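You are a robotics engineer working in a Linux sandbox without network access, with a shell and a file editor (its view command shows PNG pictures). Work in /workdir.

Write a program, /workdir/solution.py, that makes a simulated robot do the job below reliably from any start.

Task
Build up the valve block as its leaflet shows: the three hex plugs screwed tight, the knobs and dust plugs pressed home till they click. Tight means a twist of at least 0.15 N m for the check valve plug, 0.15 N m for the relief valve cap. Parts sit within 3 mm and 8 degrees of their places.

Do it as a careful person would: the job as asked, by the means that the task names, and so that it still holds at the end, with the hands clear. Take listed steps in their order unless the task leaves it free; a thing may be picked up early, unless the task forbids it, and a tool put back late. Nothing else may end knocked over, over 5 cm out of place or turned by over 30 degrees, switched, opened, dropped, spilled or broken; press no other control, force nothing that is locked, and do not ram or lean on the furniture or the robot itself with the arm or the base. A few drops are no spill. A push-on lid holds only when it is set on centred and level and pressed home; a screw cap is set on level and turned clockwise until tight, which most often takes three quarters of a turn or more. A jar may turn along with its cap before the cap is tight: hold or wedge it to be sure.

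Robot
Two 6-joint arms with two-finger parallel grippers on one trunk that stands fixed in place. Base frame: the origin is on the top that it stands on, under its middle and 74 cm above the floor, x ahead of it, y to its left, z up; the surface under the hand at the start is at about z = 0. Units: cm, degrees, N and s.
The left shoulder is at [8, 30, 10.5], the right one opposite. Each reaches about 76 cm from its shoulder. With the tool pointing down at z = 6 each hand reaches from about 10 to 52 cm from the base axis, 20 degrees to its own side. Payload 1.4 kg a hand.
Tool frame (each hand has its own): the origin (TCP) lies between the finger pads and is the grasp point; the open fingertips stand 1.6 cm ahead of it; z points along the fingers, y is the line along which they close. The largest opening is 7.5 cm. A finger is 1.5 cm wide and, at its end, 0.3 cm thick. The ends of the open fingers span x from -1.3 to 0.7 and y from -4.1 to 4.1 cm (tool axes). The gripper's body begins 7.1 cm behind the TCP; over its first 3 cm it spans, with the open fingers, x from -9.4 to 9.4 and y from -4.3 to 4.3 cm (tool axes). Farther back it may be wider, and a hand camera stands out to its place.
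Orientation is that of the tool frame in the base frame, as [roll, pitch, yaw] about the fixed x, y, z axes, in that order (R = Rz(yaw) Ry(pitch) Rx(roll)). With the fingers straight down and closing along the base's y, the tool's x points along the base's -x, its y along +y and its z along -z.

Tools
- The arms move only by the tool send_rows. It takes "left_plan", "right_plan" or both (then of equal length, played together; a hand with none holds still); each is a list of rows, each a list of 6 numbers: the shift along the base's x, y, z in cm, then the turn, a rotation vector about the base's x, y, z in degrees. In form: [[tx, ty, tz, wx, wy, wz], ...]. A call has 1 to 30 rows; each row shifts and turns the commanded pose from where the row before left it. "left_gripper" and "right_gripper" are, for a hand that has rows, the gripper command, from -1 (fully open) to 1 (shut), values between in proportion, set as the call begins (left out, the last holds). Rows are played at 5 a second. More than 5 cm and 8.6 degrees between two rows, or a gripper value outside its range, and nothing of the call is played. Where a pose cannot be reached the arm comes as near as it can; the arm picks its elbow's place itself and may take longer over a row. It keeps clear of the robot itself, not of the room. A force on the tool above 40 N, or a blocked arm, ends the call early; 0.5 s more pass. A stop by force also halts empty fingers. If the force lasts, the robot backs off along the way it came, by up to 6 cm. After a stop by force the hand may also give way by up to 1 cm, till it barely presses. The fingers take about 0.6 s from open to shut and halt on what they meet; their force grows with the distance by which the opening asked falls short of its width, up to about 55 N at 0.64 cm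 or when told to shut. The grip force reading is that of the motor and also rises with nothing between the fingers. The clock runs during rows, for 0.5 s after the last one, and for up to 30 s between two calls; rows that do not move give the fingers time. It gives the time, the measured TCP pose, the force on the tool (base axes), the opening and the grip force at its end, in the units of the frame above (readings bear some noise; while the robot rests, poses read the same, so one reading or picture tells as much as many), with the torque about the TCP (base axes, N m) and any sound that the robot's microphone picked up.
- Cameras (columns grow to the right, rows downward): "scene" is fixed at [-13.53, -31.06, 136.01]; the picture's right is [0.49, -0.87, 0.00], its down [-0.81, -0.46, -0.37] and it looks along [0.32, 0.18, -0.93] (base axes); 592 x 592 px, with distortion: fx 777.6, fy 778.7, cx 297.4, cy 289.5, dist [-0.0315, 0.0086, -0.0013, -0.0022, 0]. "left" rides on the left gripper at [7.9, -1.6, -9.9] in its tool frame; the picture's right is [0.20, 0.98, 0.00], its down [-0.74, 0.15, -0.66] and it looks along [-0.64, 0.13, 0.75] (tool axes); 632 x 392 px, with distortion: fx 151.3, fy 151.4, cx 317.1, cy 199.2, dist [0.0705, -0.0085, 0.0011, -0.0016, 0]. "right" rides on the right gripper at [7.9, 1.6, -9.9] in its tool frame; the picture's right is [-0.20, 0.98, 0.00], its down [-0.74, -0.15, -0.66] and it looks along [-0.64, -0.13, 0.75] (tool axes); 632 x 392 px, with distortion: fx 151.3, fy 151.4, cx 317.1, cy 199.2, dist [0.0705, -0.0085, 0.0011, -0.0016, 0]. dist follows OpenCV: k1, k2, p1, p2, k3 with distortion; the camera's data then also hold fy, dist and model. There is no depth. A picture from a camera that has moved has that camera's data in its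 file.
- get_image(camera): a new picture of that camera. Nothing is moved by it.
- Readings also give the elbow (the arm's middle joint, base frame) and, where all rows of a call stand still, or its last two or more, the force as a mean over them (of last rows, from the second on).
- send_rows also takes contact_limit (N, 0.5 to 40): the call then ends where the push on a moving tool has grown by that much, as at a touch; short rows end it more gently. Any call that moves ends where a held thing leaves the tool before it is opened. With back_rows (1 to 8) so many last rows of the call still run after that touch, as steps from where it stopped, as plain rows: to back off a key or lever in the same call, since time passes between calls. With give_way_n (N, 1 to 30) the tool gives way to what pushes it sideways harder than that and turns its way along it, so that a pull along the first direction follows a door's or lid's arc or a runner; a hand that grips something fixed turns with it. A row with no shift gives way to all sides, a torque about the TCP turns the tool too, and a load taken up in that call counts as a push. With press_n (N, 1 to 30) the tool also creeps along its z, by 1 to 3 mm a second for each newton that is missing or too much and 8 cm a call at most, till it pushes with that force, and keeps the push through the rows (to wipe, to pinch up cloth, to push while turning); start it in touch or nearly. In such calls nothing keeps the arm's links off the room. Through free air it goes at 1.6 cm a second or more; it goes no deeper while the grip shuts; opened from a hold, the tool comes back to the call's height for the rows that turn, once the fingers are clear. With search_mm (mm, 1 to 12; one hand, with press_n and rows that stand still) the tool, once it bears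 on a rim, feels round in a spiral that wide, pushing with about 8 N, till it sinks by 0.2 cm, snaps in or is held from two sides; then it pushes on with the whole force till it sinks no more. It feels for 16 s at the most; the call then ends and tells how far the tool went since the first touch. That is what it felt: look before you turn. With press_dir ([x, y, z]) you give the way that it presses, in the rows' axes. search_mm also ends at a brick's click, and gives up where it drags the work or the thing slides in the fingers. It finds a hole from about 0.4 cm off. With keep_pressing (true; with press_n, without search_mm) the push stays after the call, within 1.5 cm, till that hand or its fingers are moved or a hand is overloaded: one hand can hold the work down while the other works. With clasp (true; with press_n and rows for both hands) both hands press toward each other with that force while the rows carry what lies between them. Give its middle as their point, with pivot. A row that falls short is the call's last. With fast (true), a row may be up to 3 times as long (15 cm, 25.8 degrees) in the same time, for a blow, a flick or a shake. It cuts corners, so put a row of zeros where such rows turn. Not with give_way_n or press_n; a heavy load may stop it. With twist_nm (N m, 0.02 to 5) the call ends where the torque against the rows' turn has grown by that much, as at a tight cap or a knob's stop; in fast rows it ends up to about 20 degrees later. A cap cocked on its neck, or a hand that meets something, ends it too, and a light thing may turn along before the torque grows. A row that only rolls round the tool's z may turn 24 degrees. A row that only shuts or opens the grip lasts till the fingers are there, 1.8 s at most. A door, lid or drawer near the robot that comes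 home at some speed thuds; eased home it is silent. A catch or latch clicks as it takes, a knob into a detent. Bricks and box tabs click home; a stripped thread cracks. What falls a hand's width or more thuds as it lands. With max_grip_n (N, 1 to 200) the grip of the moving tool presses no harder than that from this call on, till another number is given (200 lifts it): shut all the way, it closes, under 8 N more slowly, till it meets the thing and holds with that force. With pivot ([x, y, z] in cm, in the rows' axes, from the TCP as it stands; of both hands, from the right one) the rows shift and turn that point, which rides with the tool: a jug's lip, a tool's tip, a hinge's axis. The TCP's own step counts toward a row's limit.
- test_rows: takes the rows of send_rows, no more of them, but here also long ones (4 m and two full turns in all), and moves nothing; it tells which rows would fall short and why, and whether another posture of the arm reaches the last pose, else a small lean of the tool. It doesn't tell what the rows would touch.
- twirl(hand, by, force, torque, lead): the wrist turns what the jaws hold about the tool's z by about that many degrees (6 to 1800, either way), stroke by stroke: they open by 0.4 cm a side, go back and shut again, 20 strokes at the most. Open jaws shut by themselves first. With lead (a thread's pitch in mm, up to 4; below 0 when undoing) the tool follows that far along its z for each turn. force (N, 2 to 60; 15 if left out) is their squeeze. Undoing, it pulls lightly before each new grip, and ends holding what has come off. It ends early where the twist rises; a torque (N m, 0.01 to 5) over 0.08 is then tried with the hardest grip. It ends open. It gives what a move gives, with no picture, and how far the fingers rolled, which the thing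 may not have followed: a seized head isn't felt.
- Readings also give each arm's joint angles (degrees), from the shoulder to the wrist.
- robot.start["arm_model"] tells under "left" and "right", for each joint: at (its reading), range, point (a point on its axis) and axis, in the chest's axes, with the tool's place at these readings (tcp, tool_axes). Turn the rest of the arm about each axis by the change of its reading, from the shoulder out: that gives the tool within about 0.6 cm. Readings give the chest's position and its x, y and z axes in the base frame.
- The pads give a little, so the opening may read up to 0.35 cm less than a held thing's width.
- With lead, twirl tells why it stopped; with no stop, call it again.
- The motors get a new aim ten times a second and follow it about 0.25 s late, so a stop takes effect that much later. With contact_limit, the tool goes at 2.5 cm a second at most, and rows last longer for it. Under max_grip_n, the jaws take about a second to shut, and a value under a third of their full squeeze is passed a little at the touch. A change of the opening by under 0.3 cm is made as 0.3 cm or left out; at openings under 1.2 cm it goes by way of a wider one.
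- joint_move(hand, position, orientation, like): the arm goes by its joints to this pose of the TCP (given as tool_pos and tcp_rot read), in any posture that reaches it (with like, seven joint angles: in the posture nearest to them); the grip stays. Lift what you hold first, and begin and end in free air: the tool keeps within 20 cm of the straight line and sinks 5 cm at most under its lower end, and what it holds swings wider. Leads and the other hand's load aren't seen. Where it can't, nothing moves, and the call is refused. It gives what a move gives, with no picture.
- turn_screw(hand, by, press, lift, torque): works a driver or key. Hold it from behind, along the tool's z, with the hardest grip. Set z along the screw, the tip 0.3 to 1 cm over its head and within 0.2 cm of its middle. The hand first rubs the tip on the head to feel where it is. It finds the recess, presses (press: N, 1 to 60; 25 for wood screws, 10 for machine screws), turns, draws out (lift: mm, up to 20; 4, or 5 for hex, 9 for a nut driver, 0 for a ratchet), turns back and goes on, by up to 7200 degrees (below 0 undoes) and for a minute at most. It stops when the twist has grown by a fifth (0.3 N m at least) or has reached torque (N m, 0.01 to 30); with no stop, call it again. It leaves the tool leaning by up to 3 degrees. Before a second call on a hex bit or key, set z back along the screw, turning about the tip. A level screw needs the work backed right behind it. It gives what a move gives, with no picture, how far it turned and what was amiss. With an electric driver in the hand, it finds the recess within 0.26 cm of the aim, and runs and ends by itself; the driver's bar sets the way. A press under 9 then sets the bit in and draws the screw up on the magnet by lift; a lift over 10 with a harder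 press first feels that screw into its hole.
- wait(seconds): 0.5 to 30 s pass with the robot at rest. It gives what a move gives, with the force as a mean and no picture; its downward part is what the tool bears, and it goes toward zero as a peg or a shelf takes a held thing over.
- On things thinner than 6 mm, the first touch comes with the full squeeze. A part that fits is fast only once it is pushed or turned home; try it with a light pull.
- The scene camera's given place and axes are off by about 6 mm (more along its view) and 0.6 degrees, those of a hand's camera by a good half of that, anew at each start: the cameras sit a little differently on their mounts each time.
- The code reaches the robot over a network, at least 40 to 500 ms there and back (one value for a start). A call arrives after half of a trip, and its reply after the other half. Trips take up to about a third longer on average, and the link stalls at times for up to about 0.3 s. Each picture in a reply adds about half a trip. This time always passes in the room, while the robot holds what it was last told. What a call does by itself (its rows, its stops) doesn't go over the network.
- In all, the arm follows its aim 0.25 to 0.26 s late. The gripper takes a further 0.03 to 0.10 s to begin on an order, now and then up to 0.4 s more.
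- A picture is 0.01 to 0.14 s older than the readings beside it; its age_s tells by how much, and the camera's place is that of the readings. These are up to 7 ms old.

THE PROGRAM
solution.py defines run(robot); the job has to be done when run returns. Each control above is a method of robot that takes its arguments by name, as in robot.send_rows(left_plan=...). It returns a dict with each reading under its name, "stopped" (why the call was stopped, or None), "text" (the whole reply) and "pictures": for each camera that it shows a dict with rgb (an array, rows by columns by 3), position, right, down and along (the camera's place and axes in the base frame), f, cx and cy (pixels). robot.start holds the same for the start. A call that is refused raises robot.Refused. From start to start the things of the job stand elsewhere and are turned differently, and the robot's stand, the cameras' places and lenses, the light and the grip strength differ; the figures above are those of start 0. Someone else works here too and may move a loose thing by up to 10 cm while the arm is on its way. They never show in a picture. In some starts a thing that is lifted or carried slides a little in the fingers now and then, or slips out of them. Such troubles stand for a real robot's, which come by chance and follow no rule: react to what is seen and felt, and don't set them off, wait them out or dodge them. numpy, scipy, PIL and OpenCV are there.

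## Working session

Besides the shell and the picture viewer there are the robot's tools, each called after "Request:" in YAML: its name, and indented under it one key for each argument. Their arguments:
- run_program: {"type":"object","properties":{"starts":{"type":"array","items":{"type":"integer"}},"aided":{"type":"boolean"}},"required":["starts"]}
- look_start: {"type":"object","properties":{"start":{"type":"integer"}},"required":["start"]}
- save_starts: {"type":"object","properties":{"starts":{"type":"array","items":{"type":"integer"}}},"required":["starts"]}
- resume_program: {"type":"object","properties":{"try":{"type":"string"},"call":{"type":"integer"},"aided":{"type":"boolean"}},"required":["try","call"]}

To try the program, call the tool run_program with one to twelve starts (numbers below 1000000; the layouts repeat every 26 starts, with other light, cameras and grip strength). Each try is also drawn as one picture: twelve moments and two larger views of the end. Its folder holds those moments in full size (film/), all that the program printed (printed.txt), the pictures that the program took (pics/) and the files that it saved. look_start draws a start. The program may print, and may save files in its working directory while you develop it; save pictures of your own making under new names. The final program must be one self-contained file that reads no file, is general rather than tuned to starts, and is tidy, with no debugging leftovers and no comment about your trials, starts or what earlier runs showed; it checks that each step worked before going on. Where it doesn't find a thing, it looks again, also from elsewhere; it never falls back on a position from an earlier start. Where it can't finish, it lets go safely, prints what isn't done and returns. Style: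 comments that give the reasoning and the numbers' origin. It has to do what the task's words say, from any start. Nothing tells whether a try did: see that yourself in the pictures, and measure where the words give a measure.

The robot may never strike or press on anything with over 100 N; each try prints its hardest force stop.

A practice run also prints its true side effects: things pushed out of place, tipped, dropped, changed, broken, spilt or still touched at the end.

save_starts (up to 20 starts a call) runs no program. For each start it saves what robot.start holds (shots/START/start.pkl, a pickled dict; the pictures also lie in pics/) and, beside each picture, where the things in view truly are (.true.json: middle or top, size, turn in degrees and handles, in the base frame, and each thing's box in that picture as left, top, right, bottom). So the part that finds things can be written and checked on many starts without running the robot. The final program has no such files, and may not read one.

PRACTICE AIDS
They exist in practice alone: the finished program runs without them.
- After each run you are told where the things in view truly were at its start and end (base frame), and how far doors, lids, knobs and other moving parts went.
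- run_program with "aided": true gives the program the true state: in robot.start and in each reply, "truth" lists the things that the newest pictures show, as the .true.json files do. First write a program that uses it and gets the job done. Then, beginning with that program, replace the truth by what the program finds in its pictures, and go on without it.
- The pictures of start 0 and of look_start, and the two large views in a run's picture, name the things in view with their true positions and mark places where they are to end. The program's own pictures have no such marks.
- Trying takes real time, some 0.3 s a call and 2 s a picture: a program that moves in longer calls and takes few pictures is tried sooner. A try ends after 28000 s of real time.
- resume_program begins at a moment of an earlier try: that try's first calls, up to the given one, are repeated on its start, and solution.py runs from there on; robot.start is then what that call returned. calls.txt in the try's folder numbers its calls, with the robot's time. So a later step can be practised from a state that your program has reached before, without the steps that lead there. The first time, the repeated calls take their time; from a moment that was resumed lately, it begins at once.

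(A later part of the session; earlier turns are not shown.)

```bash
cd /workdir && wc -l src/* && cat src/10_base.py src/20_arm.py
```

```text
   133 src/10_base.py
   454 src/20_arm.py
   299 src/30_block.py
   347 src/40_parts.py
   199 src/50_room.py
   395 src/55_find.py
   246 src/60_look.py
   505 src/70_handle.py
   360 src/80_job.py
  2938 total
"""Builds up the valve block in the order of its leaflet.

Units are cm, degrees and N. A pose is a position and a rotation matrix in the base frame.
"""
import copy
import re
from collections import namedtuple
from contextlib import suppress
from functools import cache, partial
from itertools import product

import cv2
import numpy as np
from scipy.ndimage import map_coordinates
from scipy.optimize import least_squares, linear_sum_assignment
from scipy.sparse.csgraph import dijkstra
from scipy.spatial.transform import Rotation

UP = np.array([0.0, 0.0, 1.0])
DOWN = np.diag([-1.0, 1.0, -1.0])  # fingers straight down, closing along the base's y


class Trouble(Exception):
    """A step did not work; the caller may look again and try anew."""


class Dropped(Trouble):
    """A held part has left the fingers."""


# A fit that is left without data, as by a blocked view, is a reason to look again as well.
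SETBACKS = (Trouble, ValueError, IndexError, cv2.error)


def turn(vector):
    """Rotation matrices of rotation vectors in degrees (any leading shape)."""
    vector = np.asarray(vector, float)
    flat = Rotation.from_rotvec(vector.reshape(-1, 3), degrees=True).as_matrix()
    return flat.reshape(vector.shape[:-1] + (3, 3))


def turn_of(matrix):
    """Rotation vectors in degrees of rotation matrices (any leading shape)."""
    flat = Rotation.from_matrix(matrix.reshape(-1, 3, 3)).as_rotvec(degrees=True)
    return flat.reshape(matrix.shape[:-2] + (3,))


def norm(vector):
    return np.linalg.norm(vector, axis=-1)


def unit(vector):
    return vector / (norm(vector)[..., None] + 1e-12)


def apply(matrix, vector):
    return (matrix @ np.asarray(vector, float)[..., None])[..., 0]


def transposed(matrix):
    return np.swapaxes(matrix, -1, -2)


def circle(count):
    angle = np.arange(count) * 2 * np.pi / count
    return np.c_[np.cos(angle), np.sin(angle), np.zeros(count)]


def ramp(value, low, high):
    return np.clip((value - low) / (high - low), 0, 1)


def sample(image, pixels):
    return map_coordinates(image, [pixels[..., 1], pixels[..., 0]], order=1, mode="nearest")


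class View:
    """A picture with its lens and its camera's pose."""

    # The hand lens's polynomial folds back beyond this squared radius, which is just
    # outside the picture's corners.
    FOLD = 6.5

    def __init__(self, picture):
        self.rgb = np.ascontiguousarray(picture["rgb"])
        self.eye = np.array(picture["position"], float)
        axes = np.array([picture["right"], picture["down"], picture["along"]], float).T
        self.axes = Rotation.from_matrix(axes).as_matrix()
        self.focal = np.array([picture["f"], picture.get("fy", picture["f"])], float)
        self.centre = np.array([picture["cx"], picture["cy"]], float)
        self.lens = np.array(picture.get("dist", np.zeros(5)), float)
        self.size = np.array(self.rgb.shape[1::-1])
        self.up = UP
        self.cache = {}

    def moved(self, step, pivot):
        """The same picture with the camera shifted by step[:3] and turned by step[3:]."""
        other, spin = copy.copy(self), turn(step[3:])
        other.axes = spin @ self.axes
        other.eye = pivot + spin @ (self.eye - pivot) + step[:3]
        return other

    def _bend(self, x, y):
        k1, k2, p1, p2, k3 = self.lens
        r2 = np.minimum(x * x + y * y, self.FOLD)
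        gain = 1 + r2 * (k1 + r2 * (k2 + r2 * k3))
        x, y = np.clip(x, -3, 3), np.clip(y, -3, 3)
        return gain, 2 * p1 * x * y + p2 * (r2 + 2 * x * x), p1 * (r2 + 2 * y * y) + 2 * p2 * x * y

    def pixel(self, points):
        local = (np.asarray(points, float) - self.eye) @ self.axes
        depth = np.maximum(local[..., 2], 0.05)
        x, y = local[..., 0] / depth, local[..., 1] / depth
        gain, dx, dy = self._bend(x, y)
        return np.stack([x * gain + dx, y * gain + dy], -1) * self.focal + self.centre

    def ray(self, pixels):
        bent = (np.asarray(pixels, float) - self.centre) / self.focal
        x, y = bent[..., 0], bent[..., 1]
        for _ in range(10):
            gain, dx, dy = self._bend(x, y)
            x, y = (bent[..., 0] - dx) / gain, (bent[..., 1] - dy) / gain
        return unit(np.stack([x, y, np.ones_like(x)], -1) @ self.axes.T)

    def ground(self, pixels, height):
        """Where the pixels' rays meet the level plane at that height."""
        ray = self.ray(pixels)
        return self.eye + ray * ((height - self.eye[2]) / np.minimum(ray[..., 2], -1e-3))[..., None]

    def holds(self, points, border=4):
        pixels = self.pixel(points)
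        ahead = (np.asarray(points) - self.eye) @ self.axes[:, 2] > 1
        return ahead & ((pixels >= border) & (pixels < self.size - 1 - border)).all(-1)
# ---------------------------------------------------------------------------------------------
# The hand and the arm
# ---------------------------------------------------------------------------------------------

TIP = 1.6  # the fingertips stand this far ahead of the TCP
WIDE = 7.5  # the largest opening
# A finger's shape, measured in pictures of the hand: tool z, back edge x, thickness.
# Its front edge is straight.
FINGER = np.array([
    [1.6, -0.45, 0.21], [0.5, -1.35, 0.39], [-0.5, -2.22, 0.53], [-1.5, -3.09, 0.74],
    [-3.0, -4.5, 1.34], [-4.3, -6.4, 1.84], [-5.5, -9.4, 2.6], [-7.0, -9.4, 2.8]])
FRONT = 0.66


def finger_at(z):
    """Back edge and thickness of a finger at that tool z."""
    return (np.interp(-z, -FINGER[:, 0], FINGER[:, 1]), np.interp(-z, -FINGER[:, 0], FINGER[:, 2]))


def fingertips(opening):
    """The corners with which the fingertips touch, in the tool frame."""
    return np.array([[x, sign * (opening / 2 + 0.1), TIP + 0.15]
                     for x in (FRONT, FINGER[0, 1]) for sign in (-1, 1)])


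@cache
def hand_balls(side):
    """Balls that fill the shut hand: x, y, z, radius, and the share of the opening added to y.

    The fingertips touch 0.15 cm before they seem to. Away from them the balls are padded, as
    the hand's lean is known less well there.
    """
    fingers = []
    for z in (TIP, 1.1, 0.4, -0.3, -1.1, -2.0, -3.0, -4.2, -5.6):
        back, thick = finger_at(z)
        radius = max(thick / 2, 0.15)
        count = int(np.clip((FRONT - back) / (0.5 + radius), 2, 5)) + 1
        for x, sign in product(np.linspace(FRONT - radius, back + radius, count), (-1, 1)):
            fingers.append([x, sign * radius, z, radius + 0.04 * (TIP - z), sign / 2])
    body = [[x, y, -8.0, 1.7] for x in (-0.4, -3.0, -5.8, -8.4) for y in (-3.5, 0, 3.5)]
    body += [[-4.4, 0, -11.5, 3.5], [-4.4, 0, -15.0, 3.5], [-8.0, 0, -9.8, 2.2]]
    body += [[7.9, -1.6 * side, -10.5, 2.1], [4.8, -1.1 * side, -11.2, 1.2],
             [2.0, -0.6 * side, -11.4, 1.2]]  # the camera and its stalk
    return np.array(fingers + [ball + [0] for ball in body])


class Arm:
    """One arm: its kinematics, and moves that make up for its soft, sticky joints.

    Joint angles here are the true ones: the motors' readings plus offsets found by camera.
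    """

    # A link comes to rest this far short of its command (degrees, measured on free moves).
    # Most of that is friction, which the motor's reading shows; the backlash it does not show.
    PLAY = np.array([0.45, 0.85, 0.97, 0.68, 0.73, 0.62])
    LEADS = np.array([PLAY, -PLAY])  # what commands add to rising and to falling angles
    BACKLASH = np.array([0.14, 0.01, 0.04, 0.04, 0.1, 0.06])
    STIFFNESS = np.array([80.0, 80, 80, 10, 10, 10])  # N m a radian, from torque and trail
    FRICTION = 7.5  # N: the most that the force reads in free air; of that, 2.5 N are upward
    LEVER = 15.0  # cm that weigh as much as a radian in the inverse kinematics

    def __init__(self, robot, hand):
        self.robot, self.hand = robot, hand
        self.side = 1 if hand == "left" else -1
        model = robot.start["arm_model"][hand]
        self.used = [i for i, (low, high) in enumerate(model["range"]) if high > low]
        chest = np.array(robot.start["chest position"])
        self.rest = np.array(model["at"])[self.used]
        self.limits = np.array(model["range"])[self.used]
        self.points = np.array(model["point"])[self.used] + chest
        self.spindles = unit(np.array(model["axis"])[self.used])
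        self.crosses = np.array([np.cross(np.eye(3), axis) for axis in self.spindles])
        self.rest_point = np.array(model["tcp"]) + chest
        self.rest_axes = Rotation.from_matrix(np.array(model["tool_axes"]).T).as_matrix()
        self.base = self.points[0] * [1, 1, 0]
        # In this posture the arm is folded over its own foot, out of the other's way.
        self.home = np.array([-18.0 * self.side - 12, -25, 100, 80, 90, 0])
        self.offsets = np.zeros(6)
        self.shift = np.zeros(3)  # of the whole arm, in the base frame
        self.local = np.zeros(3)  # the part of that shift which holds only where the hand is now
        self.mount = np.zeros(6)  # the camera's shift and turn off its nominal mount
        self.motors = self.rest.copy()
        self.load, self.held_width = None, 0.0  # the part in the fingers, posed in the tool frame
        self.heard = ""
        self.orders = {}  # what the next call is to set
        self.snags = []  # postures in which something unforeseen has held it up
        self.read(robot.start)
        self.command = self.raw.copy()  # the commanded pose, as joint angles
        self.leads = self.LEADS.copy()
        self.lens = View(robot.start["pictures"][hand])
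        self.given_axes = self.read_axes.T @ self.lens.axes
        # The mount as the robot's description gives it.
        self.nominal_eye = np.array([7.9, -1.62 * self.side, -9.91])

    # -- kinematics

    def chain(self, joints):
        """The TCP's pose and each joint's point and axis, for any stack of joint angles."""
        angle = np.radians(np.asarray(joints, float) - self.rest)[..., None, None]
        spin = np.broadcast_to(np.eye(3), angle.shape[:-3] + (3, 3))
        shift = np.broadcast_to(self.shift, angle.shape[:-3] + (3,))
        points, axes = [], []
        for i, (point, cross) in enumerate(zip(self.points, self.crosses)):
            points.append(spin @ point + shift)
            axes.append(spin @ self.spindles[i])
            part = angle[..., i, :, :]
            spin = spin @ (np.eye(3) + np.sin(part) * cross + (1 - np.cos(part)) * (cross @ cross))
            shift = points[-1] - spin @ point
        return (spin @ self.rest_point + shift, spin @ self.rest_axes,
                np.stack(points, -2), np.stack(axes, -2))

    def pose(self, joints=None):
        return self.chain(self.joints if joints is None else joints)[:2]

    @property
    def joints(self):
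        return self.motors + self.offsets

    def solve(self, point, axes, seed=None, margin=2.5, rounds=14):
        """Joint angles for poses (any stack), and whether each pose is reached.

        The margin to the joints' ends leaves room for the play that commands add.
        """
        point, axes = np.asarray(point, float), np.asarray(axes, float)
        shape = np.broadcast_shapes(point.shape[:-1], axes.shape[:-2])
        low, high = self.limits.T + self.offsets + np.array([[margin], [-margin]])
        if seed is None:
            seed = self._seed(np.broadcast_to(point, shape + (3,)), axes)
        joints = np.broadcast_to(seed, shape + (6,)).copy()
        for count in range(rounds + 1):
            now, now_axes, points, spindles = self.chain(joints)
            twist = np.radians(turn_of(axes @ transposed(now_axes))) * self.LEVER
            error = np.concatenate([point - now, twist], -1)
            if count == rounds or norm(error).max() < 0.002:
                break
            rows = np.concatenate([np.cross(spindles, now[..., None, :] - points),
                                   spindles * self.LEVER], -1)
            step = np.degrees(np.linalg.solve(rows @ transposed(rows) + 0.2 * np.eye(6),
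                                              rows @ error[..., None])[..., 0])
            step *= np.minimum(1, 30 / (np.abs(step).max(-1, keepdims=True) + 1e-9))
            joints = np.clip(joints + step, low, high)
        return joints, norm(error) < 0.03

    def _seed(self, point, axes):
        """The rest posture, swung toward the wrist's place and rolled to the wanted heading."""
        wrist = point + apply(axes, self.rest_axes.T @ (self.points[4] * [0, 0, 1]
                              + self.points[5] * [1, 1, 0] - self.rest_point)) - self.base
        swing = np.degrees(np.arctan2(wrist[..., 1], wrist[..., 0]))
        change = axes @ self.rest_axes.T
        heading = np.degrees(np.arctan2(change[..., 1, 0] - change[..., 0, 1],
                                        change[..., 0, 0] + change[..., 1, 1]))
        seed = np.broadcast_to(self.rest, swing.shape + (6,)).copy()
        seed[..., 0] += swing * np.sign(self.spindles[0, 2])
        seed[..., 5] += ((heading - swing + 180) % 360 - 180) * np.sign(self.spindles[5, 2])
        return seed

    def balls(self, joints, opening, load=None):
        """Centres and radii of balls that fill the hand, its load, the wrist and the forearm."""
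        point, axes, points, _ = self.chain(joints)
        local = hand_balls(self.side)
        if load is not None:
            local = np.vstack([local, np.pad(load.balls(), [(0, 0), (0, 1)])])
        spread = np.multiply.outer(opening, local[:, 4:]) * axes[..., None, :, 1]
        centres = point[..., None, :] + local[:, :3] @ transposed(axes) + spread
        elbow, wrist = points[..., 2, :], points[..., 3, :]
        links = np.stack([points[..., 4, :], wrist, (2 * wrist + elbow) / 3,
                          (wrist + 2 * elbow) / 3, elbow], -2)
        return np.concatenate([centres, links], -2), np.r_[local[:, 3], 4.5, 5.5, 4.0, 4.0, 5.5]

    def own_gap(self, joints):
        """How far the hand is from where the robot stops it short of its own body.

        The robot's padded shapes, as fitted to the answers of test_rows; good to 0.7 cm.
        """
        point, axes, points, _ = self.chain(joints)
        balls = np.array([[8.5, -2.0 * self.side, -12.0, 2.8], [-9.0, 0, -17.5, 2.5]] + [
            [x, sign * y, z, radius] for sign in (-1, 1) for x, y, z, radius in (
                (-0.6, 5.2, -6.1, 2.9), (-7.2, 4.5, -6.1, 3.5), (-0.4, 3.6, -0.7, 2.8))])
        centres = point[..., None, :] + balls[:, :3] @ transposed(axes)
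        gaps = []
        rods = [(points[..., 1, None, :], points[..., 2, None, :], 3.5),
                (np.array([-0.6, 0, 0]), np.array([-0.6, 0, 4.7]), 4.3)]
        for base in (self.base, self.base * [1, -1, 1]):
            rods.append((base + [0, -7, 4.2], base + [0, 7, 4.2], 3.1))
        for start, end, radius in rods:
            share = ((centres - start) * (end - start)).sum(-1) / norm(end - start) ** 2
            nearest = start + np.clip(share, 0, 1)[..., None] * (end - start)
            gaps.append((norm(centres - nearest) - radius - balls[:, 3]).min(-1))
        return np.min(gaps, axis=0)

    @property
    def folded(self):
        return np.abs(self.joints - self.home).max() < 6

    def bulk(self, joints=None):
        """A few big balls round the whole arm, for the other arm to avoid."""
        point, axes, points, _ = self.chain(self.joints if joints is None else joints)
        hand = point + np.array([[-1, 0, -2], [-5, 0, -7], [-4.4, 0, -14], [7, 0, -10.5]]) @ axes.T
        share = np.linspace(0, 1, 6)[:, None]
        links = [points[i] + share * (points[i + 1] - points[i]) for i in (1, 2)]
        foot = self.base + [[0, 0, 1], [0, 0, 5]]
        return np.vstack([hand, foot] + links), np.r_[5.5, 6.5, 5, 3, np.full(14, 5.0)]

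    # -- readings and pictures

    def read(self, reply):
        self.reply = reply
        self.width = reply[self.hand + "_width"]
        self.force = np.array(reply[self.hand + "_wrist_force"])
        self.heard += reply.get("heard") or ""
        self.read_axes = Rotation.from_euler("xyz", reply[self.hand + "_tcp_rot"],
                                             degrees=True).as_matrix()
        # The TCP's reading has finer digits than the joints' readings.
        seed = np.array(reply[self.hand + "_joint angles"])[self.used]
        self.raw = self.solve(reply[self.hand + "_tool_pos"] + self.shift, self.read_axes, seed,
                              margin=-20, rounds=3)[0]
        self.motors = np.clip(self.motors, self.raw - self.BACKLASH, self.raw + self.BACKLASH)

    def correct(self, error):
        """Takes in that the hand is really that far from where it was thought to be."""
        self.shift, self.local = self.shift + error, self.local + error

    def camera(self, joints, mount=None):
        """The hand camera's pose at these joint angles."""
        mount = self.mount if mount is None else mount
        point, axes = self.pose(joints)
        eye = self.nominal_eye + self.given_axes @ mount[:3]
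        return point + axes @ eye, axes @ self.given_axes @ turn(mount[3:])

    def view_from(self, joints):
        """A view without a picture, to work out what the camera would see from there."""
        view = copy.copy(self.lens)
        view.eye, view.axes = self.camera(joints)
        return view

    def in_tool(self, view, mount=None):
        """The same picture with the camera posed in the tool frame."""
        mount = self.mount if mount is None else mount
        local = copy.copy(view)
        local.eye = self.nominal_eye + self.given_axes @ mount[:3]
        local.axes = self.given_axes @ turn(mount[3:])
        local.up = self.pose()[1][2]
        return local

    def picture(self):
        view = View(self.robot.get_image(camera=self.hand)["pictures"][self.hand])
        # The wrist creeps on after a move; the picture's own axes tell how far.
        _, axes, _, spindles = self.chain(self.raw)
        creep = turn_of(view.axes @ (axes @ self.given_axes).T)
        self.raw[3:] += np.linalg.lstsq(spindles[3:].T, creep, rcond=0.05)[0]
        self.motors = np.clip(self.motors, self.raw - self.BACKLASH, self.raw + self.BACKLASH)
        view.arm, view.motors, view.opening = self, self.motors.copy(), self.width
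        view.eye, view.axes = self.camera(self.joints)
        return view

    # -- moves

    def send(self, rows, opening=None, **options):
        if opening is not None:
            options[self.hand + "_gripper"] = float(np.clip(1 - 2 * opening / WIDE, -1, 1))
        options[self.hand + "_plan"] = [[round(float(v), 4) for v in row] for row in rows]
        try:
            self.read(self.robot.send_rows(**options, **self.orders))
            self.orders = {}
        except self.robot.Refused as refusal:
            raise Trouble(f"the robot refused a move: {refusal}") from refusal
        if self.reply["stopped"]:  # the robot then takes the measured pose as its command
            self.command = self.raw.copy()
        if self.load is not None and ("left the tool" in (self.reply["stopped"] or "")
                                      or self.width < 0.4 * self.held_width):
            raise Dropped(f"the {self.load.kind.name} has left the fingers")
        return self.reply

    def hold(self, rows, opening=None):
        self.send(np.zeros((rows, 6)), opening)

    def shut(self, squeeze, opening=0.0):
        self.orders = dict(max_grip_n=squeeze)
        self.hold(7, opening)

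    def let_go(self, opening):
        """Opens the fingers. Rubber would spring out of a firm grip, so that is eased first."""
        eased = self.load is not None and self.load.kind in RINGS
        self.load = None
        if eased:
            self.shut(2)
        self.hold(4, opening)
        self.orders = dict(max_grip_n=200)  # lifts the limit, but only once the fingers are off

    def rows_through(self, commands):
        """Rows that lead from the commanded pose through these commanded joint angles."""
        points, axes = self.pose(np.vstack([self.command, commands]))
        return np.c_[np.diff(points, axis=0), turn_of(axes[1:] @ transposed(axes[:-1]))]

    def follow(self, path, speed=20.0, rest=2, opening=None, free=True, **options):
        """Goes through these joint angles at up to that speed (cm/s).

        Each joint is commanded past its goal by its lead, the way it is going. A free move,
        which is to touch nothing, shows what the leads are in that posture. Tells whether the
        hand got there.
        """
        path, commands = np.vstack([self.joints, path]), [self.command]
        far = np.abs(path[-1] - path[0]).max() > 8
        if far:  # what was learnt here says little about there
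            self.leads = 0.4 * self.leads + 0.6 * self.LEADS
        for start, goal in zip(path, path[1:]):
            heading = np.sign(goal - start) * (np.abs(goal - start) > 0.04)
            lead = np.choose(heading.astype(int), [self.leads.mean(0), *self.leads], mode="wrap")
            count = self.row_count(start, goal, min(speed / 5, 3.6), 6.0)
            aims = np.clip(np.linspace(start, goal, count + 1)[1:] - self.offsets + lead,
                           *(self.limits.T + [[0.3], [-0.3]]))
            count = self.row_count(commands[-1], aims[0], 4.8, 8.4)  # a row's limits: 5 and 8.6
            commands += [*np.linspace(commands[-1], aims[0], count + 1)[1:], *aims[1:]]
        commands, short = commands[1:] + commands[-1:] * rest, False
        while commands and not short:
            batch, commands = commands[:30], commands[30:]
            rows, self.command = self.rows_through(batch), batch[-1]
            if self.send(rows, opening, **options)["stopped"]:
                return False
            short = "out of reach" in self.reply["text"]
        if short:  # the robot has taken its command back to what it can reach
            self.command = np.clip(self.command, self.motors - self.PLAY, self.motors + self.PLAY)
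        if short or free and norm(self.force) > self.FRICTION:
            return norm(self.pose()[0] - self.pose(goal)[0]) < (0.9 if short and far else 0.5)
        if free and far and rest:
            self.check_command(heading * (np.abs(goal - start) > 2))
        if free and rest >= 3:
            self.learn(heading, heading * (self.joints - start) > 0.03)
        return True

    def row_count(self, start, goal, shift, swing):
        """How many rows of at most that shift and swing lead from one posture to another."""
        points, axes = self.pose(np.linspace(start, goal, 9))
        return 1 + int(8 * max(norm(np.diff(points, axis=0)).max() / shift,
                               norm(turn_of(axes[1:] @ transposed(axes[:-1]))).max() / swing))

    def check_command(self, heading):
        """Sets the reckoned command right by how the joints trail it after a long move.

        Rows are only steps, and under load the robot may ease its command without telling.
        Up to 0.6 cm of a mismatch is more likely the ripple of the joints' friction.
        """
        trail = self.command - self.motors
        excess = trail - np.where(heading, heading * self.PLAY, trail.clip(-self.PLAY, self.PLAY))
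        mismatch = norm(self.pose(self.command)[0] - self.pose(self.command - excess)[0])
        self.command = self.command - excess * (0.12 + 0.78 * ramp(mismatch, 0.6, 1.3))

    def learn(self, heading, moved):
        """Takes how far the joints trail now as their leads; one that stuck needs more."""
        trail = self.command - self.motors
        for leads, sign in zip(self.leads, (1, -1)):
            leads += (heading == sign) * np.where(moved, 0.7 * (trail - leads), 0.12 * sign)
        # The dead band cannot be much narrower or wider than it usually is, nor far off.
        excess = self.leads[0] - self.leads[1]
        excess -= np.clip(excess, 1.2 * self.PLAY, 3.2 * self.PLAY)
        self.leads += excess * [-1 * (heading < 0), 1 * (heading > 0)]
        self.leads = np.clip(self.leads, self.LEADS - 1.3, self.LEADS + 1.3)

    def line(self, point, axes, seed=None):
        """Joint angles along the straight way to a pose, or None where it leaves the reach."""
        seed = self.joints if seed is None else seed
        start, start_axes = self.pose(seed)
        swing = turn_of(axes @ start_axes.T)
        count = int(max(norm(point - start) / 1.5, norm(swing) / 10)) + 1
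        share = np.arange(1, count + 1)[:, None] / count
        path, reached = self.solve(start + share * (point - start),
                                   turn(share * swing) @ start_axes, seed, margin=0.8)
        return path if reached.all() else None

    def slide(self, point, axes, **options):
        path = self.line(point, axes)
        if path is None:
            raise Trouble("the pose is out of reach")
        return self.follow(path, **options)

    def miss(self, point, axes, spot):
        """How far a spot of the tool is from where that pose puts it, and the angle left."""
        now, now_axes = self.pose()
        return point + axes @ spot - now - now_axes @ spot, norm(turn_of(axes @ now_axes.T))

    def rise(self, height):
        """Goes up by that much along the fingers' faces, or as far as the reach allows."""
        point, axes = self.pose()
        way = unit(UP - axes[2, 1] * axes[:, 1])
        for share in (1, 0.7, 0.4):
            path = self.line(point + share * height * way, axes)
            if path is not None:
                return self.follow(path, speed=6.0, rest=2, free=False)
        return False

    def feel(self, step, depth, firm=False):
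        """Goes down by steps till something bears the tool; gives the pose at that touch.

        Friction can feign a light touch, so a firm one has to last through one more step.
        """
        (point, axes), touch = self.pose(), None
        for drop in np.arange(step, depth + 1.2, step):
            before = self.pose()[0][2]
            if touch is None and before < point[2] - depth:
                break
            self.slide(point - drop * UP, axes, speed=3.0, rest=2, free=False)
            stuck = before - self.pose()[0][2] < 0.4 * step
            if self.force[2] <= (3.5 if stuck else self.FRICTION):
                touch = None
            elif firm and touch is None and self.force[2] < 9:
                touch = self.pose()
            else:
                return touch or self.pose()
        return touch

    def push(self, joints, force):
        """Presses straight down from that posture, by bending each joint for its own share."""
        point, _, points, spindles = self.chain(joints)
        torques = np.cross(spindles, point - points) @ (-force * UP) / 100
        return self.follow([joints + np.degrees(torques / self.STIFFNESS)], speed=3.0, free=False)

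    def settle(self, point, axes, within=0.07, spot=(0, 0, TIP), height=0.25):
        """Brings a spot of the tool onto the vertical through where that pose puts it.

        The last tenths of a millimetre are made with the wrist alone, whose lever is short.
        """
        spot = np.asarray(spot, float)
        for _ in range(6):
            off, angle = self.miss(point, axes, spot)
            if norm(off[:2]) > 0.35 or abs(off[2]) > height or angle > 2:
                moved = self.slide(point, axes, speed=5.0, rest=3)
            elif norm(off[:2]) > within:
                now, now_axes, points, spindles = self.chain(self.joints)
                ease = np.array([0.25, 0.05, 0.05, 1.0, 1.0, 0.3])
                pull = np.cross(spindles, now + now_axes @ spot - points)[:, :2].T * ease
                step = np.degrees(ease * (np.linalg.pinv(pull) @ off[:2]))
                moved = self.follow([self.joints + step], rest=3)
            else:
                return True
            if not moved:
                break
        return False

    def can_reach(self, path, slack=0.6, sink=0.6):
        """Whether the robot lets the hand pass these postures, with room round the last one.

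        It knows best where it would meet its own body, so it is asked wherever that is near.
        """
        path = np.asarray(path)
        point, axes = self.pose(path[-1])
        around = self.solve(point + slack * circle(4) - sink * UP, axes, path[-1], margin=0)[0]
        path = np.vstack([path, around])
        if self.own_gap(path).min() > 1.6:
            return True
        way_there = np.linspace(self.joints, path[0], 6)[1:-1]
        rows = self.rows_through(np.vstack([way_there, path]) - self.offsets)
        text = self.robot.test_rows(**{self.hand + "_plan": rows.round(3).tolist()})["text"]
        short = re.findall(r"\d+", text.split("(")[0]) if "fall short" in text else []
        return all(int(row) <= len(way_there) for row in short)
```

```bash
cd /workdir && cat src/80_job.py
```

```text
# ---------------------------------------------------------------------------------------------
# The job
# ---------------------------------------------------------------------------------------------


class Seat:
    """Where a part goes. Heights are those of the part's lower end over the block's top.

    A part that misses its hole stops at the rim, one that is commanded to the aim and gets
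    below enough is in, and rest is where it ends up. Readings of a touch are 0.2 cm too deep.
    """

    def __init__(self, block, kind, bore, rim, aim, enough, rest):
        self.block, self.kind, self.bore = block, kind, bore
        self.rim, self.aim, self.enough, self.rest = rim, aim, enough, rest
        self.drops = rest < -2  # the part falls down its bore once it is let go
        self.filled = self.done = False

    def point(self, height):
        return self.block.point(self.bore) + height * UP

    def part(self, height=None):
        height = self.rest if height is None else height
        return Part(self.kind, self.point(height + self.kind.length / 2))


# The leaflet's steps 2 to 9: part, bores, and the heights rim, aim, enough and rest.
LEAFLET = [
    (POPPET, [RELIEF_BORE], -0.5, -1.2, -0.8, -5.9),
    (BALL, CHECK_BORES, -0.2, -0.55, -0.2, -4.95),
    (RELIEF_SPRING, [RELIEF_BORE], -SEAT, -1.6, -1.1, -4.05),
    (CHECK_SPRING, CHECK_BORES, -SEAT, -1.45, -1.05, -3.4),
    (RELIEF_RING, [RELIEF_BORE], 0.2, 0.2, 0.8, -0.42),
    (CHECK_RING, CHECK_BORES, 0.2, 0.2, 0.8, -0.42),
    (RELIEF_CAP, [RELIEF_BORE], 0.05, -1.2, -0.55, -1.3),
    (CHECK_PLUG, CHECK_BORES, 0.05, -1.2, -0.55, -1.3),
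    (RETURN_SPRING, SPOOL_BORES, 0.0, -1.1, -0.7, -5.9),
    (SPOOL, SPOOL_BORES, 0.0, -3.2, -0.7, -3.65),
    (KNOB, SPOOL_BORES, 4.05, 3.1, 3.45, 2.85),
    (DUST_PLUGS["red"], [PORTS["red"]], 0.0, -1.0, -0.6, -1.0),
    (DUST_PLUGS["blue"], [PORTS["blue"]], 0.0, -1.0, -0.6, -1.0)]
SCREWED = (RELIEF_CAP, CHECK_PLUG)
CLICKED = (KNOB, *DUST_PLUGS.values())
# The depth and the radius of the opening through which each coloured part drops.
MOUTHS = {POPPET: (SEAT, 1.24), RELIEF_SPRING: (SEAT, 1.24), CHECK_SPRING: (SEAT, 1.04),
          RETURN_SPRING: (0.0, 0.81)}

# Where to try when a part misses its hole, along the tool's x and y. Holes take a part from
# about 0.15 cm off, and the pads tell its y better than the camera tells its x.
HOPS = [(0, 0), (0.2, 0), (-0.2, 0), (0, 0.18), (0, -0.18), (0.4, 0), (-0.4, 0),
        (0.2, 0.2), (-0.2, -0.2), (0.2, -0.2), (-0.2, 0.2)]


class Job(Handler):
    """Builds the parts in, one seat after the other."""

    def __init__(self, robot):
        super().__init__(robot)
        self.seats = []

    def hover(self, arm, seat):
        """Holds the part over its seat; gives the tool's axes."""
        axes, joints = self.put_poses(arm, arm.load, seat, 2.0)
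        i = self.first_reachable(arm, joints, range(len(joints)))
        if i is None:
            raise Trouble(f"the {seat.kind.name} cannot be brought to its seat in this grip")
        self.travel(arm, joints[i, 1], rest=1)
        arm.slide(seat.point(max(seat.rim, 0) + 1.2) - axes[i] @ arm.load.at(0), axes[i],
                  speed=5.0, rest=4)
        view = self.align(arm, arm.load.posed(*arm.pose()).at(0))
        if seat.kind.colour != "steel":  # it may have slid in the fingers on the way
            found = self.finder.in_hand(arm, view, 0.85)
            if found.match > 0.45 and norm(found.centre - arm.load.centre) > 0.25:
                arm.load = found
        return axes[i]

    def lower(self, arm, seat):
        """Lowers the held part into its hole, trying round about where it meets the rim."""
        axes, end = self.hover(arm, seat), arm.load.at(0)
        side = unit(axes[:, 1] * [1, 1, 0])

        def pose(height, hop):
            return seat.point(height) - axes @ end + np.array(hop) @ [np.cross(side, UP), side]

        depth = max(seat.aim, seat.rim - 1.2)
        for hop in HOPS:
            arm.slide(pose(seat.rim + 0.6, hop), axes, speed=4.0, rest=2, free=False)
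            arm.slide(pose(seat.rim + 0.25, hop), axes, speed=3.0, rest=3)
            arm.settle(pose(seat.rim + 0.25, hop), axes, 0.05, end, 0.2)
            arm.slide(pose(depth, hop), axes, speed=2.5, rest=3, free=False)
            lag = self.height(arm) - depth
            if lag > 0.25 and arm.force[2] < 3.5:  # the joints stick; nothing is in the way
                arm.slide(pose(depth - lag + 0.1, hop), axes, speed=2.5, rest=3, free=False)
            # What is to drop down its bore must hang free, or it has only slid in the fingers.
            if self.height(arm) < seat.enough and not (seat.drops and arm.force[2] > 4.5):
                if seat.aim < depth - 0.1:
                    arm.slide(pose(seat.aim, hop), axes, speed=3.0, rest=3, free=False)
                return
        raise Trouble(f"the {seat.kind.name} does not go in")

    @staticmethod
    def height(arm):
        return arm.load.posed(*arm.pose()).at(0)[2] - TOP

    def over(self, point, headings, opening):
        """The arm and the heading, of these, with which the fingers reach a point on the block."""
        options = []
        for arm in self.able:
            joints, gaps = self.usable(arm, np.tile(point + 0.2 * UP, (len(headings), 1)),
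                                       aimed(headings), opening, self.room.fitted, 2.3)
            costs = awkward(joints[:, 0]) + np.arange(len(headings)) / 8 + 0.7 * arm.folded
            i = self.first_reachable(arm, joints, [i for i in costs.argsort() if gaps[i] > 0])
            if i is not None:
                options.append((costs[i], arm, headings[i], joints[i, 1]))
        if not options:
            raise Trouble("no hand reaches that place on the block")
        _, arm, heading, joints = min(options, key=lambda option: option[0])
        self.travel(arm, joints, opening)
        return arm, aimed(heading)

    def ring_offset(self, arm, seat):
        """How far off its seat an O-ring seems to lie, if the hand's camera shows it at all."""
        view, home, ring = self.fitted_view(self.snap(arm)), seat.part(), seat.part()
        for starts in (np.zeros((1, 3)), 2.2 * circle(8)):
            if not ring.seen:
                ring = max((self.finder.locate([view], Part(seat.kind, home.centre + start), 1.3)
                            for start in starts), key=lambda part: part.gain)
                ring = self.finder.locate([view], self.finder.locate([view], ring), 0.3)
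        return [ring.centre - home.centre] if ring.seen else []

    def centre_ring(self, arm, seat):
        """Tells whether an O-ring lies flat in its seat; one that rides on the rim is wiped in.

        Such a ring is raised and off to one side. From one side the two may cancel, so it is
        looked at from two. Then the fingers shut just over the block's top, along the line on
        which it is off, till they are as far apart as it is wide, and it drops in.
        """
        width, middle = 2 * seat.kind.radius, seat.point(TIP + 0.2)
        for _ in range(7):
            offsets = self.ring_offset(arm, seat)
            behind = np.degrees(np.arctan2(*arm.pose()[1][1::-1, 0]))
            arm, _ = self.over(middle, behind + np.array([0, 30, -30, 60, -60, 90, -90]), WIDE)
            offsets += self.ring_offset(arm, seat)
            if not offsets:
                return False
            if norm(offsets).max() < 0.2:  # a seated one measures up to 0.15 cm off
                return True
            way, far = unit(np.mean(offsets, 0)), norm(offsets).max()
            point = middle + way * max(far - 1.4, 0)
            heading = np.degrees(np.arctan2(way[1], way[0])) + np.array(
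                [side + swing for swing in (0, 15, -15, 30, -30) for side in (90, -90)])
            arm, axes = self.over(point, heading, min(width + 2 * far + 0.9, WIDE))
            self.align(arm, point)
            arm.slide(point + 0.4 * UP, axes, speed=5.0, rest=3)
            arm.settle(point, axes, 0.06, height=0.1)
            arm.shut(14, width - 0.1)
            self.release(arm, width + 0.6)
        raise Trouble(f"the {seat.kind.name} does not lie flat")

    def press_home(self, arm, seat):
        """Presses in steps till the click; push fits here take up to about 25 N."""
        joints = arm.joints
        for force in (8, 14, 20, 26, 31, 35):
            arm.push(joints, force)
            if "snap" in arm.heard:
                break
        arm.follow([joints], speed=6.0, free=False)
        if "snap" not in arm.heard:
            raise Trouble(f"the {seat.kind.name} did not click")

    def tighten(self, seat):
        """Screws a plug in by strokes of whole flats; tells whether it was there to be turned."""
        kind, options = seat.kind, []
        opening, angles = 2 * kind.radius + 0.6, np.arange(-180, 181, 10)
        point = seat.point(0.85 + TIP + 0.15)  # the fingertips just over the flange
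        for arm in self.able:
            outward = np.degrees(np.arctan2(*(point - arm.base)[1::-1]))
            joints, gaps = self.usable(arm, np.tile(point, (len(angles), 1)), aimed(outward + angles),
                                       opening, self.room.fitted[-1:], 1.8)
            for first, flats in product(range(len(angles)), (1, 2, 3)):
                span = slice(first, first + 6 * flats + 1)
                if first + 6 * flats < len(angles) and gaps[span].min() > 0.1:
                    options.append((awkward(joints[span, 0]).max() - 2 * flats
                                    + 0.5 * arm.folded,
                                    arm, outward + angles[span][::-1], joints[span][::-1]))
        options.sort(key=lambda option: option[0])
        for _, arm, headings, joints in options[:30]:
            if arm.can_reach([joints[0, 1], *joints[::2, 0]]):
                break
        else:
            raise Trouble(f"the {kind.name} cannot be turned")
        self.travel(arm, joints[0, 1], opening)
        self.align(arm, point)
        turned = 0
        while turned < 2000:
            arm.slide(point, aimed(headings[0]), speed=5.0, rest=3)
            arm.settle(point, aimed(headings[0]), 0.12, height=0.15)
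            if norm(arm.miss(point, aimed(headings[0]), TIP * UP)[0]) > 0.45:
                raise Trouble(f"something keeps the fingers from the {kind.name}'s head")
            arm.shut(20)
            if arm.width < 0.5 * kind.width:
                self.release(arm, opening)
                return False
            if arm.reply["stopped"] or not kind.width - 0.5 < arm.width < kind.width + 0.3:
                raise Trouble(f"the fingers do not hold the {kind.name}'s head")
            for heading in headings[3::3]:
                turned += 30
                free = self.turn_head(arm, point - 0.15 * UP, aimed(heading), twist_nm=0.3)
                if (not free or abs(self.twist(arm)) > 0.22) and self.is_tight(arm):
                    self.release(arm, opening)
                    return True
            arm.let_go(opening)
            for heading in headings[::-6][1:-1]:
                arm.slide(point, aimed(heading), speed=15.0, rest=0)
        raise Trouble(f"the {kind.name} does not get tight")

    @staticmethod
    def turn_head(arm, point, axes, **options):
        """Turns the fingers with a plug's head between them; tells whether they got there."""
        free = arm.slide(point, axes, speed=8.0, free=False, **options)
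        if arm.width < 2.0:  # the smallest head is 2.7 cm across its flats
            raise Trouble("the fingers have slid off a plug's head")
        return free

    @staticmethod
    def twist(arm):
        return arm.reply[arm.hand + "_torque"][2]

    def is_tight(self, arm):
        """Turns on gently. The wrist's friction is about 0.1 N m of what the torque reads."""
        point, axes = arm.pose()
        for angle in range(2, 21, 2):
            self.turn_head(arm, point, turn(-angle * UP) @ axes, rest=3)
            if self.twist(arm) > 0.36:
                return True
        return False

    def book(self, seat, filled):
        """Notes that a seat has got its part, or has not after all."""
        seat.filled = filled
        self.room.fitted = [seat.part() for seat in self.seats if seat.filled]
        self.finder.loose[seat.kind] += -1 if filled else 1
        self.finder.share_out()

    def place(self, seat):
        """Brings a part to its seat, and lets go of it once it is in."""
        arm = self.fetch(seat)
        arm.heard = ""
        try:
            self.lower(arm, seat)
            if seat.kind in CLICKED:
                self.press_home(arm, seat)
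        except Trouble:
            if seat.kind is KNOB and arm.load is not None:
                # Its hole is somewhere underneath, and will show when it is turned over.
                arm.load.tip(-arm.load.axis)
            raise
        self.book(seat, True)
        self.release(arm, rise=4.0 if seat.kind is SPOOL else 2.5)
        return arm

    def has_dropped(self, arm, seat):
        """Whether a coloured part has gone down its bore; one that has not is loose again."""
        view, (depth, radius) = self.fitted_view(self.snap(arm)), MOUTHS[seat.kind]
        if not self.finder.sticks_out(view, seat.kind, seat.point(-depth), radius):
            return True
        stuck = self.finder.locate([view], seat.part(seat.aim), 0.6)
        stuck.perched = True
        lying = self.finder.identify([view], stuck.centre, TOP, [seat.kind]).get(seat.kind, stuck)
        part = max(stuck, lying, key=lambda part: part.gain)
        if part.match > 0.35:
            self.finder.finds.append({seat.kind: part})
        return part.match <= 0.35

    def is_in(self, seat, arm):
        """Sees a part home that has been let go. The others were felt or heard going in."""
        if seat.kind in SCREWED:
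            return self.tighten(seat)
        if seat.kind not in (*RINGS, *MOUTHS):
            return True
        arm = arm or self.over(seat.point(TIP + 0.2), HEADINGS[::3], WIDE)[0]
        return self.centre_ring(arm, seat) if seat.kind in RINGS else self.has_dropped(arm, seat)

    def fit(self, seat):
        """Builds one part in. After a trouble it goes on from where it was."""
        if not self.is_in(seat, None if seat.filled else self.place(seat)):
            self.book(seat, False)
            self.search(seat.kind, seat.point(0))
            raise Trouble(f"the {seat.kind.name} is not in its seat")
        seat.done = True

    def recover(self, seat, trouble):
        """Gets both hands empty and clear, and looks for a part that has fallen."""
        for arm in self.able:
            if arm.load is not None and isinstance(trouble, Dropped):
                place, missing = arm.load.posed(*arm.pose()).centre, self.finder.missing(seat.kind)
                self.release(arm, arm.held_width + 0.7, 1.5)
                self.search(seat.kind, place)
                # What fell right over its bore and is nowhere else has gone into it.
                if (0 < missing == self.finder.missing(seat.kind) and seat.kind not in CLICKED
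                        and norm((place - seat.point(0))[:2]) < 1.5):
                    self.book(seat, True)
            elif arm.load is not None:
                arm.rise(2.5)
                arm.correct(-arm.local)
                self.set_down(arm, seat)
            elif not arm.folded:
                self.release(arm, arm.width + 0.5)

    def persist(self, seat):
        """Tries a step till it is done, with a fresh look at everything after every third try."""
        trouble, self.failures = None, []
        for attempt in range(10):
            try:
                if trouble is not None:
                    self.recover(seat, trouble)
                if attempt % 3 == 0 and attempt and not seat.filled:
                    self.take_stock()
                return self.fit(seat)
            except SETBACKS as new:
                trouble = new
        raise trouble

    def prepare(self):
        self.bearings()
        self.take_stock(self.views)
        self.seats = [Seat(self.block, kind, bore, *heights)
                      for kind, bores, *heights in LEAFLET for bore in bores]

    def build(self):
        for seat in self.seats:
            if not seat.done:
                self.persist(seat)

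    def stand_back(self):
        """Lets go of what is held, on the bench if that can be done, and folds both arms away."""
        for arm in self.arms:
            if arm.load is not None:
                with suppress(*SETBACKS):
                    self.set_down(arm, next(seat for seat in self.seats if not seat.done))
            if arm.load is not None:
                with suppress(Trouble):
                    arm.feel(0.5, 8.0)
                self.release(arm)
        for arm in sorted(self.arms, key=lambda arm: arm.folded) * 2:
            with suppress(Trouble):
                self.travel(arm, arm.home)


def run(robot):
    job = Job(robot)
    try:
        job.prepare()
        job.build()
        print("The valve block is built up.")
    except SETBACKS as trouble:
        left = [seat.kind.name for seat in job.seats if not seat.done]
        print(f"Stopped, as {trouble}. Not built in: {', '.join(left) or 'any part'}.")
    finally:
        job.stand_back()
```

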